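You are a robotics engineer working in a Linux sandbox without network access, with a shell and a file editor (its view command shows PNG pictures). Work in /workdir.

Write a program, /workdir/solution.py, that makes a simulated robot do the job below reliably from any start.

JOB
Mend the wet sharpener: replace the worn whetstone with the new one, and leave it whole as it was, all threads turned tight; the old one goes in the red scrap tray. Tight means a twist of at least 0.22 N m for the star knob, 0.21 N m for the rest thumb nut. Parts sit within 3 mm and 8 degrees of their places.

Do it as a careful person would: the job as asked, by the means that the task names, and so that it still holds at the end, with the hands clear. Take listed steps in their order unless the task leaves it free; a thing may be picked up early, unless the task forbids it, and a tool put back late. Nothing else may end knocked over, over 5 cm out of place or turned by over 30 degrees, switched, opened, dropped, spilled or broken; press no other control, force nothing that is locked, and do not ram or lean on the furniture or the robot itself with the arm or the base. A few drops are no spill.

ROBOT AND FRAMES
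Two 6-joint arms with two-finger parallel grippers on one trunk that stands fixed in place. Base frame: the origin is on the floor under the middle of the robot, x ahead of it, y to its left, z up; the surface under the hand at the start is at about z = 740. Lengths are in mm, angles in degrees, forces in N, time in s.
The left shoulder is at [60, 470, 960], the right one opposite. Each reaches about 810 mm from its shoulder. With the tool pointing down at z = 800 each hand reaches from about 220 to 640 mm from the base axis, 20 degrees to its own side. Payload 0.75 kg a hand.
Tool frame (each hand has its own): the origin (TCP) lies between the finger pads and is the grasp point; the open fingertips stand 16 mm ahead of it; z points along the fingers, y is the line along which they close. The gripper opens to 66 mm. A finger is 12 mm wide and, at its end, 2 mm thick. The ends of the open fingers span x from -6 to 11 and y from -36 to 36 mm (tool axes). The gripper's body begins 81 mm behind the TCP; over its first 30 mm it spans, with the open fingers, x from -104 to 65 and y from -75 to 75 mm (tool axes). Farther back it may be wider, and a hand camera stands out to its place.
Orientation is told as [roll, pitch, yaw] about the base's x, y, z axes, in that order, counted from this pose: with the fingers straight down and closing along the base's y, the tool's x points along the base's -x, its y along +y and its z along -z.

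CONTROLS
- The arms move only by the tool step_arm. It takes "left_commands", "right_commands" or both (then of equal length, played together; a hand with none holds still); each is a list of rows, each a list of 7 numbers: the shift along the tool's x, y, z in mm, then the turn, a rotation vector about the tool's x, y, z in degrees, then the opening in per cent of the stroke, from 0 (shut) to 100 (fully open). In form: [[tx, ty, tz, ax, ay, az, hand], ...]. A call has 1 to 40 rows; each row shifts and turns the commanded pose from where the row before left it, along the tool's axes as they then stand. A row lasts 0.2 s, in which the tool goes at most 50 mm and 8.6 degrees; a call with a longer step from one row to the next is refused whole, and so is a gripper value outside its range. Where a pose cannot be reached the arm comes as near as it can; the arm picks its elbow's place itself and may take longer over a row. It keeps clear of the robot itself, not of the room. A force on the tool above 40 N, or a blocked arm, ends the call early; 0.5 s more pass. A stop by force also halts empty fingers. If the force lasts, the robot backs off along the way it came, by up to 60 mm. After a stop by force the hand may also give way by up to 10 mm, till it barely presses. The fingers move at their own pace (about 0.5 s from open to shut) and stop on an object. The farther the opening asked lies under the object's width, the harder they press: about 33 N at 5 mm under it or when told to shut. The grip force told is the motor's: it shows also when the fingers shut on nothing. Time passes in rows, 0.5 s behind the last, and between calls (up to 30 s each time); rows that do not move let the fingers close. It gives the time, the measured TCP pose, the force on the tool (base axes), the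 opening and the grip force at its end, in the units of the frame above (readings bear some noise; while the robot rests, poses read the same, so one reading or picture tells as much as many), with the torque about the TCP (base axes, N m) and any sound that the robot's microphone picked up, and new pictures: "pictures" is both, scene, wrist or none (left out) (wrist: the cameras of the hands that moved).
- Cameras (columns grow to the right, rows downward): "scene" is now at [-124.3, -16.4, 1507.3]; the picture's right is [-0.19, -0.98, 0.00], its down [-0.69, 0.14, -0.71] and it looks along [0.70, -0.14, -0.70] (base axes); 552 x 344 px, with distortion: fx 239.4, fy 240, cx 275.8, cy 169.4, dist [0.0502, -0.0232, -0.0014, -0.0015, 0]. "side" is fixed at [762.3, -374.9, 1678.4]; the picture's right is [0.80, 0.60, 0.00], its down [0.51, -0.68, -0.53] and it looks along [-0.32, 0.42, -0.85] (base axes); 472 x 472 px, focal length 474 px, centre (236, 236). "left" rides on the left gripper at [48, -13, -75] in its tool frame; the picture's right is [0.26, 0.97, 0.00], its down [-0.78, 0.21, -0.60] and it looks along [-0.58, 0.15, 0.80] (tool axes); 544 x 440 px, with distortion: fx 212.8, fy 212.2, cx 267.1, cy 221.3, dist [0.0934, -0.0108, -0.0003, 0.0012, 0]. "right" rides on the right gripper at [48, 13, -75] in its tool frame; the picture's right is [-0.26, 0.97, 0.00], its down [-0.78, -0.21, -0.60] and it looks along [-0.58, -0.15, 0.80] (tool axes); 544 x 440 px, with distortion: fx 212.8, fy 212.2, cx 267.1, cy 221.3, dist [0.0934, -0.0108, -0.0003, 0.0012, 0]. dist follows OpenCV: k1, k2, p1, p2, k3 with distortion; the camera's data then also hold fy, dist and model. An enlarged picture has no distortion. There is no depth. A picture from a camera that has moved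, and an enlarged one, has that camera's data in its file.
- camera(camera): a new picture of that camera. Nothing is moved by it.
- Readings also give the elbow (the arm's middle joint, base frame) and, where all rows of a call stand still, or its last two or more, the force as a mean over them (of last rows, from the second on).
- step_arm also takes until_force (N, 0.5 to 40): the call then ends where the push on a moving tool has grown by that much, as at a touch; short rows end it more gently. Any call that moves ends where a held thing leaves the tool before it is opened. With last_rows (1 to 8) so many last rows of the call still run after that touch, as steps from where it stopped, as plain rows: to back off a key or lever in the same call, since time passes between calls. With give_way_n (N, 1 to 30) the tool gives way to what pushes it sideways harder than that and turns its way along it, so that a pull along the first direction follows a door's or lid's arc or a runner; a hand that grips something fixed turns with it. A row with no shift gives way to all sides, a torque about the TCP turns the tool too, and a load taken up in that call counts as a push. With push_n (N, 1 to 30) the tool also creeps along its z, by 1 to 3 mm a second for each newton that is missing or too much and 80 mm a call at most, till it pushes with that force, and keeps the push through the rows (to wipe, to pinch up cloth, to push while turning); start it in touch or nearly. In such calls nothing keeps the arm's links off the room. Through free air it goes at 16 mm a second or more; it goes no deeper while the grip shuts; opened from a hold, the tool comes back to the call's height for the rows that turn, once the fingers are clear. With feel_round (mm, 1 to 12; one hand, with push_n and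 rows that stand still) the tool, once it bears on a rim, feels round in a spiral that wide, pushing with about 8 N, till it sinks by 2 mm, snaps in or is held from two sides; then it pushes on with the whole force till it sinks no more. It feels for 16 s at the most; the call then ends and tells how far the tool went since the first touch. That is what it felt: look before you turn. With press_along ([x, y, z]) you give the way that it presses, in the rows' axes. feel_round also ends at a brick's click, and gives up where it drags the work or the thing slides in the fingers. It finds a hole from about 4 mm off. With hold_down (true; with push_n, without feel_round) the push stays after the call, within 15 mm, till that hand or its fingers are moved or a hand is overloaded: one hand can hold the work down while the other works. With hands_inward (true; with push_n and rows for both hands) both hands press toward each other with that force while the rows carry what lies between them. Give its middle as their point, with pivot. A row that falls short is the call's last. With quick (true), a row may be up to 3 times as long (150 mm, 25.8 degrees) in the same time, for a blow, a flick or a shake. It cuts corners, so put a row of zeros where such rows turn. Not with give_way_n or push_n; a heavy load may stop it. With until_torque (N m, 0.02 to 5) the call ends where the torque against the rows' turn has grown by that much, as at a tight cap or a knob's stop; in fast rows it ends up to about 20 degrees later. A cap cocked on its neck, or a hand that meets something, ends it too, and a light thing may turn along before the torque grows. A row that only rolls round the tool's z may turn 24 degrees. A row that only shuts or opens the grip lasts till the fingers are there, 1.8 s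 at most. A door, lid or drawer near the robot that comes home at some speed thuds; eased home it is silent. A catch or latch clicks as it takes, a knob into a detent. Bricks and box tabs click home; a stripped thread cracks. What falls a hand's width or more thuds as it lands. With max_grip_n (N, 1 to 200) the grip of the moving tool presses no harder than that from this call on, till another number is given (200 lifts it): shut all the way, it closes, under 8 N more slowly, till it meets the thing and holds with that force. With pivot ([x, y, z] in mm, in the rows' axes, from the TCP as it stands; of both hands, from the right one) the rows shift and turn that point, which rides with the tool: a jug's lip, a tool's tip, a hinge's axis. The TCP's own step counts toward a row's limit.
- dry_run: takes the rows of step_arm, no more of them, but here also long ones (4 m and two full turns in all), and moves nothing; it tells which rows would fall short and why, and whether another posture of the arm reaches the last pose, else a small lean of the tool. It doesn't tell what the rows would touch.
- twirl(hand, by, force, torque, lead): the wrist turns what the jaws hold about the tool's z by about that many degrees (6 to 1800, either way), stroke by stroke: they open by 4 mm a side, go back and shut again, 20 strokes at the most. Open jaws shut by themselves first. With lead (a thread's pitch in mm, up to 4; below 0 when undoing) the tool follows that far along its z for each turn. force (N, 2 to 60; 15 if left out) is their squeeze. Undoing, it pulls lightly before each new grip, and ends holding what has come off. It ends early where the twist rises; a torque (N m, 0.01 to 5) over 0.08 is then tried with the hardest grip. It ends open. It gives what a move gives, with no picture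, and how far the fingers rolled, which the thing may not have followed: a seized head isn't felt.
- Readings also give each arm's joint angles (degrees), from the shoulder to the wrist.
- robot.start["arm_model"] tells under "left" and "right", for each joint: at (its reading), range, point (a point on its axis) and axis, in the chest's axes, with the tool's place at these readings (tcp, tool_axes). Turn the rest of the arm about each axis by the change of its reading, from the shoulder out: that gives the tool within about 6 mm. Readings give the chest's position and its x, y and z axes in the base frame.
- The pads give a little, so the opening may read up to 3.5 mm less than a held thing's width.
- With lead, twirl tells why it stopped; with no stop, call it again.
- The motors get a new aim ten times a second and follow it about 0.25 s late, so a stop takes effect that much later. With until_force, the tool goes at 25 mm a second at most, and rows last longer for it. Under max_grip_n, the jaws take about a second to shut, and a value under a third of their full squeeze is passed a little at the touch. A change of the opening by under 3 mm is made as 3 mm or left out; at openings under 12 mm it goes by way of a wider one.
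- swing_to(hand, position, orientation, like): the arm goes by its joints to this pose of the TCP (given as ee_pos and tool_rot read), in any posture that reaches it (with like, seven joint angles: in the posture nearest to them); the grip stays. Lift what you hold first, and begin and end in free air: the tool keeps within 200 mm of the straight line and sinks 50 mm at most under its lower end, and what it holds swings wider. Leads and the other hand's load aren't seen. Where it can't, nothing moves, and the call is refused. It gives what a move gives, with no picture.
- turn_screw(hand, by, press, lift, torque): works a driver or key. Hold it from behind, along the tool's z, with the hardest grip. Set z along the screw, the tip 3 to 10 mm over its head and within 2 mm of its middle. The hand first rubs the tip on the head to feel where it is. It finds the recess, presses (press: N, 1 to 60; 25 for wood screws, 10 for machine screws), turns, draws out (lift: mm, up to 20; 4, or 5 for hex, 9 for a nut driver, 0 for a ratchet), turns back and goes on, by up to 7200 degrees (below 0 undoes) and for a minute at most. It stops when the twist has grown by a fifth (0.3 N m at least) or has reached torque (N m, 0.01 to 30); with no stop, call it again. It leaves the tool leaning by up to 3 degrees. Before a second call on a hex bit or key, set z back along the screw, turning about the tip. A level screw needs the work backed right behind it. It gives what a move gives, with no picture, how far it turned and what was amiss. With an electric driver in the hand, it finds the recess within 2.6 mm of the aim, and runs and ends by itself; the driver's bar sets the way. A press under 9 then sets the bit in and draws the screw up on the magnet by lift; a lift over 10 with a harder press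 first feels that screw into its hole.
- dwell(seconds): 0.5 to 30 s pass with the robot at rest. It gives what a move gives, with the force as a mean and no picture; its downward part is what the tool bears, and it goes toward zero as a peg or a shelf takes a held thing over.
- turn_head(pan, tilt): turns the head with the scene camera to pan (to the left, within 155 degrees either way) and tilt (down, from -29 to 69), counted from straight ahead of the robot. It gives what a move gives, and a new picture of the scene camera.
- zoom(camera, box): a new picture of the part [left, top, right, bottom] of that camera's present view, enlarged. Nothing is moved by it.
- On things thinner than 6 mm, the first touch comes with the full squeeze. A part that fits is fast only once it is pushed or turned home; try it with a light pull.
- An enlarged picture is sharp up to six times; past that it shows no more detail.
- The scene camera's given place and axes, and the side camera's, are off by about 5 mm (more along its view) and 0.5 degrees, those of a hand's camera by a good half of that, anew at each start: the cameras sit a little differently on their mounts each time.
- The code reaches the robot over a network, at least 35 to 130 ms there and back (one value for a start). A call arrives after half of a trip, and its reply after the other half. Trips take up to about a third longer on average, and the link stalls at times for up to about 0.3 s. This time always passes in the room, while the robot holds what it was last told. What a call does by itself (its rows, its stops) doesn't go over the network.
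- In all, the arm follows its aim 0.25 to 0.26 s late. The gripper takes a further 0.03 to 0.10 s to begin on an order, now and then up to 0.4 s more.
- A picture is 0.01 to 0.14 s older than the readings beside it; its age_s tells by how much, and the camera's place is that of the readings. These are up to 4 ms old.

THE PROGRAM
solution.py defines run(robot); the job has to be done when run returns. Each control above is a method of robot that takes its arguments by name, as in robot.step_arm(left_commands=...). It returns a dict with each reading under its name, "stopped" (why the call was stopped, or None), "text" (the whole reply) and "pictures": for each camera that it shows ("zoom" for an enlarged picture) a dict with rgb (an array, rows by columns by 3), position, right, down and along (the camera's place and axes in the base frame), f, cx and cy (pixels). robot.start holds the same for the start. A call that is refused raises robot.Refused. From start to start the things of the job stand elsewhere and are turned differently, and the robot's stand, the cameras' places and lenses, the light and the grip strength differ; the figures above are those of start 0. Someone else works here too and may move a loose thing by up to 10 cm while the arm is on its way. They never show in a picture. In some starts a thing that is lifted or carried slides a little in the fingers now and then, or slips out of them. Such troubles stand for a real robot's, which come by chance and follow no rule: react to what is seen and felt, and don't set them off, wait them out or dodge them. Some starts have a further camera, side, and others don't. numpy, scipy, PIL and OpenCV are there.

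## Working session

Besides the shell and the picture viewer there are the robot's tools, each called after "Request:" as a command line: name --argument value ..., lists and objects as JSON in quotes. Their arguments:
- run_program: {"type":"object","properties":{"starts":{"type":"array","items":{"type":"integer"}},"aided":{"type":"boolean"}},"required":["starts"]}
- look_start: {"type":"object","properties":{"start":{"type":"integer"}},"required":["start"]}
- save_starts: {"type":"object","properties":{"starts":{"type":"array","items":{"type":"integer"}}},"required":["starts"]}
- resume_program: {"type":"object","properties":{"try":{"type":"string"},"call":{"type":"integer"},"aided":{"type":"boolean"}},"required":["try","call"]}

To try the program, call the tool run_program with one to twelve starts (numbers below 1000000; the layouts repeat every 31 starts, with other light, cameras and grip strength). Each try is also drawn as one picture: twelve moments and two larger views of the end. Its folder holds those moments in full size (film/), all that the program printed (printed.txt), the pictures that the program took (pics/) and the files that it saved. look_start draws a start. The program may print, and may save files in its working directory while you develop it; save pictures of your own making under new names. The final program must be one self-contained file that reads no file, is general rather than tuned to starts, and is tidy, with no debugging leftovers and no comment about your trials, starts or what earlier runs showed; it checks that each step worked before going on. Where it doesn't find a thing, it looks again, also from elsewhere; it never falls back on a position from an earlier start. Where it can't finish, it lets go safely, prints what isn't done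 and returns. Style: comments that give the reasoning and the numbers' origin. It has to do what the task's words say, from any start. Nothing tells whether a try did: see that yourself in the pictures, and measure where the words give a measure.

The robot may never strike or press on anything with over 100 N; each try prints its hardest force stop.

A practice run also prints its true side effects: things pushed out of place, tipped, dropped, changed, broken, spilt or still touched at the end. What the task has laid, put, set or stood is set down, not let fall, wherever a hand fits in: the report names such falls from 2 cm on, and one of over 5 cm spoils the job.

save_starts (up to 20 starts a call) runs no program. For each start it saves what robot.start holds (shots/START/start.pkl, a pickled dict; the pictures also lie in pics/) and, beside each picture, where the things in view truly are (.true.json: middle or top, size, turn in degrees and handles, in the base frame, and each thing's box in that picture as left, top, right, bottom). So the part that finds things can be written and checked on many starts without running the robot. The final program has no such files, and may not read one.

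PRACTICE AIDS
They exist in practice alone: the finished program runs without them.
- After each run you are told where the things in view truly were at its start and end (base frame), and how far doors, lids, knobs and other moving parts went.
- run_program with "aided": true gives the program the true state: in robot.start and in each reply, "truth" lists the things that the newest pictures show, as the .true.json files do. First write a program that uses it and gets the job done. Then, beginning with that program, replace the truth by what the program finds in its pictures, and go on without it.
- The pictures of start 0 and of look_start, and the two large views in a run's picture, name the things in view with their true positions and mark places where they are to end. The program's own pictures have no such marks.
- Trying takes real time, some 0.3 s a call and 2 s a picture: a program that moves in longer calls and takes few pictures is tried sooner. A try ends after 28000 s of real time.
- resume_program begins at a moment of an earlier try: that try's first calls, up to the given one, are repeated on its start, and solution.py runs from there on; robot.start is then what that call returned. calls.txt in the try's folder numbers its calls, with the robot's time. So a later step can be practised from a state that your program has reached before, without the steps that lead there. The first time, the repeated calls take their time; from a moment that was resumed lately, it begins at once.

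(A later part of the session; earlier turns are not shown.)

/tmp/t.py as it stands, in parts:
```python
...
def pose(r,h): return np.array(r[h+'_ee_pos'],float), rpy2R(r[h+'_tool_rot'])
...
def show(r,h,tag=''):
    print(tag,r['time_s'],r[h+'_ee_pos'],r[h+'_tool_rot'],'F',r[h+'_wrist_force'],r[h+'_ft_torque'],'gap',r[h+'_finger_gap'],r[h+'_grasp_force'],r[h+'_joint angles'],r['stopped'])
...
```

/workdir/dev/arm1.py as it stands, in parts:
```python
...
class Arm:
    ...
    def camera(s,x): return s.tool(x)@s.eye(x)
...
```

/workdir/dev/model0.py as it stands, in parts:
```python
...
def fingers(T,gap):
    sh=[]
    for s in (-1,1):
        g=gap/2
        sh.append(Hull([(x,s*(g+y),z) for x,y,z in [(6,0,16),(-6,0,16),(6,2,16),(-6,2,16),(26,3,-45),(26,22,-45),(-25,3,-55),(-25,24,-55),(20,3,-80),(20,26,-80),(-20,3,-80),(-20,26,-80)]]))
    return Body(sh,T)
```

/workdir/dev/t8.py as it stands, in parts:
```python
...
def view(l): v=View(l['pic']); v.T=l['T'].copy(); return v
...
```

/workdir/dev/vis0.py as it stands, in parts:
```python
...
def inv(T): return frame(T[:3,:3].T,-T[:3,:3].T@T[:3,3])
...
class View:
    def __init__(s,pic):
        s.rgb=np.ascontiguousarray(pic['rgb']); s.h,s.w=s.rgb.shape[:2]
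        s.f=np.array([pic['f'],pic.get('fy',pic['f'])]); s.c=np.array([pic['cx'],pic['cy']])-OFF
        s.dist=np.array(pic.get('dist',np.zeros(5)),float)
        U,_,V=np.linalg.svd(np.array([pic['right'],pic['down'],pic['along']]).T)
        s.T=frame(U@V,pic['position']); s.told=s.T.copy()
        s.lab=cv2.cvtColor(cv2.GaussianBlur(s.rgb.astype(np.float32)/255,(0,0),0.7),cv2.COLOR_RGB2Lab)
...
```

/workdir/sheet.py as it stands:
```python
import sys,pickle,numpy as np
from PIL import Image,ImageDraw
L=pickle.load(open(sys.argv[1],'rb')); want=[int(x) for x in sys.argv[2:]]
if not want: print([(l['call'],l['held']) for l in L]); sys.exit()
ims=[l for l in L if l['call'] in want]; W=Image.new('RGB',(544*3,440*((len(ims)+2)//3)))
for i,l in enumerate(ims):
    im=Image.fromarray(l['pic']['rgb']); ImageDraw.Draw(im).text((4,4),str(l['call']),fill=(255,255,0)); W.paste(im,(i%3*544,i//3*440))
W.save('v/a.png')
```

View /workdir/runs/019_start0/pics/179_zoom.png

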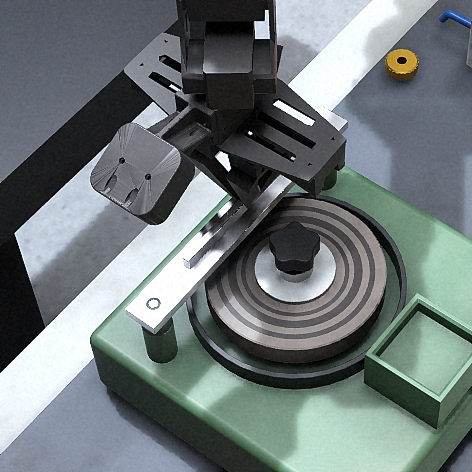

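```bash
mkdir -p /workdir/src; cd /workdir; cat > src/1_geometry.py <<'E'
"""Replace the worn whetstone of the wet sharpener with the new one.

The sharpener comes apart from the top: drip feeder, two thumb nuts, tool rest, star knob and
flange are laid on its board, the worn stone goes into the tray, and the new stone and the other
parts go back in reverse order, as the leaflet shows.

The fits leave one or two millimetres, and the arms' readings are off by far more than that. So
all places come from the cameras: outline models of the sharpener and its parts are matched to the
edges in the pictures. The match of the sharpener calibrates the hand that took the picture; the
match of a part tells where it lies, or how it sits between the fingers.

Lengths are in mm, angles in degrees, forces in N and torques in N m. A pose is a 4 x 4 matrix,
and is given in the sharpener's frame unless said otherwise: the origin lies on the board's top
under the spindle, x points to the drip feeder, y to the left and z up.
"""
from collections import namedtuple

import cv2
import numpy as np
from scipy.spatial import ConvexHull


class Trouble(Exception):
    """A step went wrong in a way that a fresh attempt may put right."""


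class GiveUp(Exception):
    """The job cannot be carried on."""


# ------------------------------------------------------------------------------------- geometry

EX, EY, EZ = np.eye(3)
ORIGIN = np.zeros(3)
DOWN = np.diag([-1.0, 1.0, -1.0])       # the tool's axes at roll, pitch and yaw zero


def length(v):
    return np.linalg.norm(v, axis=-1)


def unit(v):
    v = np.asarray(v, float)
    return v / np.maximum(length(v), 1e-9)[..., None]


def turn(vector):
    """The rotation matrix of a rotation vector."""
    return cv2.Rodrigues(np.radians(np.asarray(vector, float)))[0]


def turn_vector(R):
    """The rotation vector of a rotation matrix."""
    skew = np.array([R[2, 1] - R[1, 2], R[0, 2] - R[2, 0], R[1, 0] - R[0, 1]]) / 2
    return unit(skew) * np.degrees(np.arctan2(length(skew), (np.trace(R) - 1) / 2))


def frame(R=np.eye(3), place=ORIGIN):
    T = np.eye(4)
    T[:3, :3], T[:3, 3] = R, place
    return T


def at(x=0, y=0, z=0, yaw=0):
    """The pose of an upright thing."""
    return frame(turn(yaw * EZ), (x, y, z))


def down(place, yaw=0, pitch=0):
    """The pose of a tool that points down; pitch leans the hand to its camera's side."""
    return frame(turn(yaw * EZ) @ turn(-pitch * EY) @ DOWN, place)


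def up(T, by):
    return at(z=by) @ T


def inverse(T):
    return frame(T[:3, :3].T, -T[:3, :3].T @ T[:3, 3])


def apply(T, points):
    return np.asarray(points, float) @ T[:3, :3].T + T[:3, 3]


def shifted(T, change, pivot):
    """T, shifted by change[:3] and turned about the pivot by change[3:]."""
    R = turn(change[3:])
    return frame(R, pivot + change[:3] - R @ pivot) @ T


def offset(T, reference, point=ORIGIN):
    """The shift (of a point that rides with the pose) and the turn from the reference to T."""
    return np.r_[apply(T, point) - apply(reference, point),
                 turn_vector(T[:3, :3] @ reference[:3, :3].T)]


def heading(v):
    return np.degrees(np.arctan2(v[1], v[0]))


def tilt(T):
    return np.degrees(np.arccos(min(1.0, abs(T[2, 2]))))


def spaced(low, high, step):
    """Even steps, none longer than step, from low to high."""
    return np.linspace(low, high, int(np.ceil((high - low) / step)) + 1)


def lattice(*axes):
    return np.stack(np.meshgrid(*axes, indexing="ij"), -1).reshape(-1, len(axes))


def variances(*spreads):
    return np.diag(np.square(np.hstack(spreads).astype(float)))


def kalman(state, covariance, slope, residual, noise):
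    """A state and its covariance after a measurement that differs by residual."""
    gain = covariance @ slope.T @ np.linalg.inv(slope @ covariance @ slope.T + noise)
    return state + gain @ residual, covariance - gain @ slope @ covariance


E
cat > src/2_shapes.py <<'E'
# --------------------------------------------------------------------------------------- shapes
# A shape tells which of its edges face an eye, which lines of sight it blocks and which ground it
# covers. Edges are rows of 12 numbers: a point, the edge's direction, the outward direction and
# a tone, which is how the shape's colour differs from its background's (a direction in Lab).
# Going by colour differences rather than colours makes the match indifferent to light and cast.

ANY = (0, 0, 0)
DARK, BRIGHT = (-1, 0, 0), (1, 0, 0)
GREEN, BLUE, RED = (0, -1, 0), (0, 0, -1), (0, 0.9, 0.45)
ORANGE, BRASS = (0.1, 0.7, 0.7), (0.3, 0, 0.95)
BLACK_ON_GREEN = (-0.7, 0.7, 0)


def edge_rows(points, along, outward, tone, keep=slice(None)):
    columns = [np.broadcast_to(c, points.shape) for c in (points, along, outward, tone)]
    return np.hstack(columns)[keep]


def straight_edge(a, b, outward, tone, step):
    count = max(1, int(length(b - a) / step))
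    shares = (np.arange(count) + 0.5) / count
    return edge_rows(a + shares[:, None] * (b - a), unit(b - a), outward, tone)


def compass(radius, step):
    """Angles round a circle, about step apart on it, and the outward direction at each."""
    count = max(15, int(2 * np.pi * radius / step))
    angles = (np.arange(count) + 0.5) * 2 * np.pi / count
    return angles, np.stack([np.cos(angles), np.sin(angles), np.zeros(count)], 1)


def slab_span(eye, sights, low, high):
    """The shares of the lines of sight at which they enter and leave the range low to high."""
    sights = np.where(np.abs(sights) < 1e-9, 1e-9, sights)
    a, b = (low - eye) / sights, (high - eye) / sights
    return np.minimum(a, b), np.maximum(a, b)


def tube_span(eye, sights, radius):
    """As slab_span, for an endless tube round the z axis."""
    square = length(sights[:, :2]) ** 2 + 1e-12
    middle = -(sights[:, :2] @ eye[:2]) / square
    room = middle ** 2 - (eye[:2] @ eye[:2] - radius ** 2) / square
    half = np.sqrt(np.maximum(room, 0))
    return np.where(room > 0, middle - half, 9.0), np.where(room > 0, middle + half, -9.0)


class Round:
    """An upright cylinder or ring. show names the edges that are sharp enough to match:
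    top, far (the top's far half), foot, side, bore and floor (the bore's lower end)."""

    def __init__(self, radius, z, place=(0, 0), bore=0, tone=ANY, show=""):
        self.radius, self.bore, self.tone, self.show = radius, bore, tone, show.split()
        self.bottom, self.top = z
        self.axis = np.array([*place, 0.0])
        self.middle = self.axis + self.top * EZ

    def edges(self, eye, step):
        eye = eye - self.axis
        for name in self.show:
            if name == "side":
                yield from self.sides(eye, step)
                continue
            radius, sign = (self.bore, -1) if name in ("bore", "floor") else (self.radius, 1)
            _, out = compass(radius, step)
            rim, along = self.axis + radius * out, np.cross(EZ, out)
            facing = sign * (out @ eye - radius) > 0
            if name in ("foot", "floor"):
                yield edge_rows(rim + self.bottom * EZ, along, -EZ, self.tone, facing)
            else:
                # Where the wall faces the eye, the top borders on the shape's own colour.
                tone = np.where(facing[:, None], 0, self.tone)
                keep = ~facing if name == "far" else slice(None)
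                yield edge_rows(rim + self.top * EZ, along, sign * out, tone, keep)

    def sides(self, eye, step):
        distance = length(eye[:2])
        if distance > 1.3 * self.radius:
            for sign in (-1, 1):
                angle = np.arctan2(eye[1], eye[0]) + sign * np.arccos(self.radius / distance)
                out = np.array([np.cos(angle), np.sin(angle), 0])
                foot = self.axis + self.radius * out
                yield straight_edge(foot + (self.bottom + 0.5) * EZ, foot + (self.top - 0.5) * EZ,
                                    out, self.tone, step)

    def hides(self, eye, sights, grow):
        eye = eye - self.axis
        a, b = slab_span(eye[2], sights[:, 2], self.bottom - grow, self.top + grow)
        c, d = tube_span(eye, sights, self.radius + grow)
        enter, leave = np.maximum(np.maximum(a, c), 0), np.minimum(np.minimum(b, d), 1)
        if not self.bore:
            return enter < leave
        c, d = tube_span(eye, sights, self.bore - grow)
        return (enter < leave) & ((enter < c) | (d < leave))

    def covers(self, points):
        distance = np.hypot(points[:, 0] - self.axis[0], points[:, 1] - self.axis[1])
        return (distance <= self.radius) & (distance >= self.bore)


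class Star(Round):
    """An upright prism whose radius swells five times round by the height of its lobes."""

    def __init__(self, radius, lobe, z, tone):
        super().__init__(radius, z, tone=tone)
        self.lobe = lobe

    def edges(self, eye, step):
        angles, out = compass(self.radius, step)
        radius = (self.radius + self.lobe * np.cos(5 * angles))[:, None]
        swell = (-5 * self.lobe * np.sin(5 * angles))[:, None]
        rim, along = radius * out, unit(radius * np.cross(EZ, out) + swell * out)
        normal = np.cross(along, EZ)
        facing = (normal * (eye - rim)).sum(1) > 0
        yield edge_rows(rim + self.top * EZ, along, normal, self.tone, ~facing)
        yield edge_rows(rim + self.bottom * EZ, along, -EZ, self.tone, facing)

    def hides(self, eye, sights, grow):
        # The shape's own edges (grow < 0) can only be hidden by its core.
        core = Round(self.radius + np.sign(grow) * self.lobe, (self.bottom, self.top))
        return core.hides(eye, sights, grow)


class Spot:
    """A flat round patch that differs in tone from what surrounds it."""

    def __init__(self, radius, z, tone, place=(0, 0)):
        self.radius, self.top, self.tone, self.middle = radius, z, tone, np.array([*place, z])

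    def edges(self, eye, step):
        _, out = compass(self.radius, step)
        yield edge_rows(self.middle + self.radius * out, np.cross(EZ, out), out, self.tone)

    def hides(self, eye, sights, grow):
        return np.zeros(len(sights), bool)

    def covers(self, points):
        return np.zeros(len(points), bool)


class Block:
    """A box with edges rounded by soft. show names those to match: top, side and foot where they
    are on the outline, and with crease also where both their faces are in view."""

    def __init__(self, x, y, z, soft=0, tone=ANY, show=""):
        self.low, self.high = np.array([x, y, z], float).T
        self.soft, self.tone, self.show = soft, tone, show.split()
        self.middle, self.top = (self.low + self.high) / 2, z[1]

    def edges(self, eye, step):
        half = (self.high - self.low) / 2 - self.soft
        for axis in range(3):
            along, across, over = np.roll(np.eye(3), -axis, 0)
            for u, v in ((a * across, b * over) for a in (-1, 1) for b in (-1, 1)):
                if ("foot", "side", "top")[int((u + v)[2]) + 1] in self.show:
                    middle, run = self.middle + (u + v) * half, along * half
                    for normal, outward, tone in self.rims(eye - middle, u, v):
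                        rim = middle + self.soft * normal
                        yield straight_edge(rim - run, rim + run, outward, tone, step)

    def rims(self, eye, u, v):
        """How the rounded edge between the faces that look along u and v shows to the eye."""
        a, b = eye @ u, eye @ v
        if min(a, b) > self.soft:
            if "crease" in self.show:
                yield unit(u + v), u, ANY
            return
        graze = np.arccos(min(1.0, self.soft / max(np.hypot(a, b), 1e-9)))
        for angle in (np.arctan2(b, a) - graze, np.arctan2(b, a) + graze):
            if np.cos(angle) > 0 and np.sin(angle) > 0:
                normal = np.cos(angle) * u + np.sin(angle) * v
                yield normal, normal, self.tone

    def hides(self, eye, sights, grow):
        inset = 0.42 * self.soft - grow         # 1 - 1 / sqrt(3): inside the rounded corners
        enter, leave = slab_span(eye, sights, self.low + inset, self.high - inset)
        return np.maximum(enter.max(1), 0) < np.minimum(leave.min(1), 1)

    def covers(self, points):
        return ((points[:, :2] >= self.low[:2]) & (points[:, :2] <= self.high[:2])).all(1)


class Hull:
    """A dark convex body, with some lines on it to match."""

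    def __init__(self, corners, lines=()):
        self.middle, self.lines = np.mean(corners, 0), lines
        self.planes = ConvexHull(corners).equations

    def edges(self, eye, step):
        for a, b in self.lines:
            normal = unit(np.cross(b - a, eye - a))
            yield straight_edge(a, b, normal * np.sign(normal @ (a - self.middle)), DARK, step)

    def hides(self, eye, sights, grow):
        height = self.planes[:, :3] @ eye + self.planes[:, 3] - grow
        slope = sights @ self.planes[:, :3].T
        crossing = -height / np.where(np.abs(slope) < 1e-9, 1e-9, slope)
        return np.where(slope < 0, crossing, 0).max(1) < np.where(slope >= 0, crossing, 1).min(1)


class Body:
    """Shapes that move as one."""

    def __init__(self, shapes, pose=np.eye(4)):
        self.shapes, self.pose = shapes, pose

    def moved(self, move):
        return Body(self.shapes, move @ self.pose)


class Relief:
    """A map of how high things stand on and round the board. The hands always come straight
    from above, so a hand that clears this map also has a free way there and back."""

    CELL = 2.0
    X, Y = spaced(-300, 400, CELL), spaced(-640, 640, CELL)

    def __init__(self, bodies, margin):
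        """Everything counts as wider by the margin."""
        ground = lattice(self.X, self.Y, [0])
        heights = np.full(len(ground), float(TABLE))
        for body in bodies:
            local = apply(inverse(at(*body.pose[:3, 3], heading(body.pose[:, 0]))), ground)
            for shape in body.shapes:
                top = np.where(shape.covers(local), shape.top + body.pose[2, 3], TABLE)
                heights = np.maximum(heights, top)
        size = 2 * int(round(margin / self.CELL)) + 1
        disc = cv2.getStructuringElement(cv2.MORPH_ELLIPSE, (size, size))
        self.heights = cv2.dilate(heights.reshape(len(self.X), len(self.Y)), disc)

    def under(self, points):
        cells = np.rint((points[:, :2] - (self.X[0], self.Y[0])) / self.CELL).astype(int)
        return self.heights[tuple(np.clip(cells, 0, np.subtract(self.heights.shape, 1)).T)]

    def clearance(self, points):
        return (points[:, 2] - self.under(points)).min()


E
cat > src/3_vision.py <<'E'
# --------------------------------------------------------------------------------------- vision

# move: the rigid correction of the bodies; share, count: the edge points that found an edge in
# the picture; information: the inverse covariance of the correction.
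Match = namedtuple("Match", "move share count information")


class View:
    """A picture with its camera. told is the camera's pose in the base frame as the robot gives
    it; pose is the best knowledge of it."""

    def __init__(self, picture):
        rgb = np.ascontiguousarray(picture["rgb"], np.float32) / 255
        self.lab = cv2.cvtColor(cv2.GaussianBlur(rgb, (0, 0), 0.7), cv2.COLOR_RGB2Lab)
        self.size = np.array(rgb.shape[1::-1])
        self.focal = np.array([picture["f"], picture.get("fy", picture["f"])])
        self.centre = np.array([picture["cx"], picture["cy"]]) - 0.5    # counts from pixel middles
        self.distortion = picture.get("dist", np.zeros(5))
        u, _, v = np.linalg.svd(np.transpose([picture[k] for k in ("right", "down", "along")]))
        self.pose = self.told = frame(u @ v, picture["position"])

    @property
    def eye(self):
        return self.pose[:3, 3]

    def pixel_size(self, point):
        return length(point - self.eye) / self.focal[0]

    def project(self, points):
        local = (points - self.eye) @ self.pose[:3, :3]
        depth = np.maximum(local[..., 2], 1e-3)
        x, y = local[..., 0] / depth, local[..., 1] / depth
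        square = np.minimum(x * x + y * y, 4.0)     # the lens polynomial folds back farther out
        k1, k2, p1, p2, k3 = self.distortion
        radial = 1 + square * (k1 + square * (k2 + square * k3))
        u = x * radial + 2 * p1 * x * y + p2 * (square + 2 * x * x)
        v = y * radial + 2 * p2 * x * y + p1 * (square + 2 * y * y)
        return np.stack([u, v], -1) * self.focal + self.centre

    def shows(self, points):
        pixels = self.project(points)
        ahead = unit(points - self.eye) @ self.pose[:3, 2] > 0.45
        return ahead & ((pixels > 3) & (pixels < self.size - 4)).all(-1)

    def gradients(self, blur):
        """The colour step across and down the picture, scaled to the height of a sharp edge."""
        lab = cv2.GaussianBlur(self.lab, (0, 0), blur)
        return [cv2.Sobel(lab, -1, *order) / 8 * 2.5 * blur for order in ((1, 0), (0, 1))]


def hidden(eye, points, bodies, grow, short):
    """Which points lie behind the bodies, were these larger by grow. The last stretch (short) of
    each line of sight is left out, so that a thing doesn't hide what it merely touches."""
    sights = points - eye - short * unit(points - eye)
    result = np.zeros(len(points), bool)
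    for body in bodies:
        local_eye, local_sights = apply(inverse(body.pose), eye), sights @ body.pose[:3, :3]
        for shape in body.shapes:
            result |= shape.hides(local_eye, local_sights, grow)
    return result


class Outline:
    """Points on the edges that the bodies show to a camera, some pixels (spacing) apart, each
    with its tone and with the outward normal of its edge in the picture. With others given, it
    holds only the points that are in the picture and not behind those."""

    def __init__(self, view, bodies, others=None, spacing=4.0):
        rows = [np.zeros((0, 12))]
        for body in bodies:
            eye, R = apply(inverse(body.pose), view.eye), body.pose[:3, :3]
            for shape in body.shapes:
                step = spacing * view.pixel_size(apply(body.pose, shape.middle))
                rows += [np.hstack([apply(body.pose, e[:, :3]), e[:, 3:6] @ R.T, e[:, 6:9] @ R.T,
                                    e[:, 9:]]) for e in shape.edges(eye, step)]
        rows = np.vstack(rows)
        if others is not None:
            rows = rows[view.shows(rows[:, :3])]
            rows = rows[~hidden(view.eye, rows[:, :3], others, 0.7, 5)]
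        rows = rows[~hidden(view.eye, rows[:, :3], bodies, -0.25, 0.3)]
        self.points, along, outward, self.tones = np.split(rows, 4, axis=1)
        self.pixels = view.project(self.points)
        self.tangents = unit(view.project(self.points + 0.1 * along) - self.pixels)
        normals = self.tangents[:, ::-1] * (1, -1)
        outward = view.project(self.points + 0.1 * outward) - self.pixels
        self.normals = normals * np.where((outward * normals).sum(1) < 0, -1, 1)[:, None]

    def contrast(self, steps):
        """How well the colour steps from outside to inside agree with the points' tones."""
        toned = np.maximum((steps * self.tones).sum(-1), 0)
        return np.where(self.tones.any(1), toned, length(steps))

    def nearby_edges(self, view, reach):
        """The four strongest edges within reach (pixels) of each point: their distance along the
        normal, and a weight that is a half for a step of 6 in Lab. Steps under 2.5 are grain."""
        distances = np.arange(-reach - 2, reach + 2.1, 0.5)
        line = self.pixels + distances[:, None, None] * self.normals
        colours = np.mean([sample(view.lab, line + aside * self.tangents)
                           for aside in (-1.2, 0, 1.2)], 0)
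        profile = self.contrast(colours[:-4] - colours[4:]).T
        before, middle, after = profile[:, :-2], profile[:, 1:-1], profile[:, 2:]
        height = np.where((middle > before) & (middle >= after) & (middle > 2.5), middle, 0)
        bend = np.minimum(before - 2 * middle + after, -1e-6)
        peak = np.where(height > 0, distances[3:-3] + 0.25 * (before - after) / bend, 0)
        best = np.argsort(-height, 1)[:, :4]
        peak, height = np.take_along_axis(peak, best, 1), np.take_along_axis(height, best, 1)
        return peak, height / (height + 6)

    def sway(self, view, pivot):
        """How far each point moves along its normal per mm of shift and per degree of turn."""
        shifts = np.transpose([((view.project(self.points + 0.01 * axis) - self.pixels)
                                * self.normals).sum(1) / 0.01 for axis in np.eye(3)])
        return np.hstack([shifts, np.radians(np.cross(self.points - pivot, shifts))])

    def scores(self, view, gradients, placings):
        """For each placing of all the points: how well the picture's edges run through them."""
        right, below = (sample(g, view.project(placings), cv2.BORDER_CONSTANT) for g in gradients)
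        across = -right * self.normals[:, :1] - below * self.normals[:, 1:]
        along = length(right * self.tangents[:, :1] + below * self.tangents[:, 1:])
        # An edge of any tone is met by chance more often, so it counts half.
        strength = self.contrast(across) * np.where(self.tones.any(1), 1, 0.5)
        strength = np.maximum(strength - along, 0)
        return (strength / (strength + 8)).mean(-1)


def sample(image, pixels, border=cv2.BORDER_REPLICATE):
    pixels = np.clip(pixels, -9, 9999).astype(np.float32)
    return cv2.remap(image, pixels[..., 0], pixels[..., 1], cv2.INTER_LINEAR, borderMode=border)


def match(view, bodies, others, pivot, covariance, reaches=(6, 3)):
    """Move the bodies, as far as the covariance (of shift and turn about the pivot) makes likely,
    so that their outline lies on the picture's edges. Each point pulls toward the edges near it,
    ever more narrowly, so that shadows and strange edges lose their hold."""
    prior, move = np.linalg.inv(covariance), np.eye(4)
    for reach in reaches:
        outline = Outline(view, [body.moved(move) for body in bodies], others)
        if len(outline.points) < 8:
            return Match(np.eye(4), 0, 0, prior)
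        distances, weights = outline.nearby_edges(view, reach)
        sway, change = outline.sway(view, apply(move, pivot)), np.zeros(6)
        pull_home = -prior @ offset(move, np.eye(4), pivot)
        for width in np.geomspace(reach / 2, 0.7, 7):
            near = weights * np.exp(-0.5 * ((distances - (sway @ change)[:, None]) / width) ** 2)
            # 0.15 stands for "none of these edges"; neighbours err alike, so four count as one.
            near /= (near.sum(1, keepdims=True) + 0.15) * 4 * width ** 2
            information = sway.T * near.sum(1) @ sway + prior
            change = np.linalg.solve(information, sway.T @ (near * distances).sum(1) + pull_home)
        move = shifted(move, change, apply(move, pivot))
    found = ((np.abs(distances - (sway @ change)[:, None]) < 1.2) & (weights > 0)).any(1)
    return Match(move, found.mean(), found.sum(), information)


def best_move(view, bodies, others, moves, blur):
    """Of the given rigid moves, the one that lays the bodies' outline best on the picture."""
    outline = Outline(view, bodies, others, spacing=7)
    if not len(outline.points):
        return np.eye(4)
    moves = np.array(moves)
    placings = outline.points @ moves[:, :3, :3].transpose(0, 2, 1) + moves[:, None, :3, 3]
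    return moves[outline.scores(view, view.gradients(blur), placings).argmax()]


def likely_poses(view, shapes, centre, span, yaws, support):
    """The best few upright poses for the shapes within span (in x and y) of the centre, best
    first. support gives the height at which they would stand at each place."""
    pixel, gradients, found = view.pixel_size(centre), view.gradients(1.4), []
    # The outline changes with the line of sight, so the area is split in tiles of 60 pixels.
    tiles = np.ceil(np.multiply(span, (2, 2)) / (60 * pixel))
    half = span / tiles
    shifts = lattice(*(spaced(-h, h, 2.5 * pixel) for h in half), [0])
    for tile in lattice(*((2 * np.arange(n) + 1 - n) * h for n, h in zip(tiles, half)), [0]):
        places = centre + tile + shifts
        places[:, 2] = support(places)
        if not view.shows(places).any():
            continue
        middle = np.median(places, 0)
        for yaw in yaws:
            outline = Outline(view, [Body(shapes, at(*middle, yaw))], spacing=5)
            scores = outline.scores(view, gradients, outline.points + (places - middle)[:, None])
            found.append((scores.max(), at(*places[scores.argmax()], yaw)))
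    return [pose for _, pose in sorted(found, key=lambda pair: -pair[0])[:6]]


E
python3 sheet.py runs/021_start0/log.pkl; python3 sheet.py runs/021_start0/log.pkl 6 13 26 59 92 122
```

```text
[(2, None), (4, None), (6, None), (13, None), (26, 'new'), (38, None), (46, None), (59, 'new'), (71, None), (79, None), (92, 'new'), (104, None), (109, None), (122, 'new')]
```

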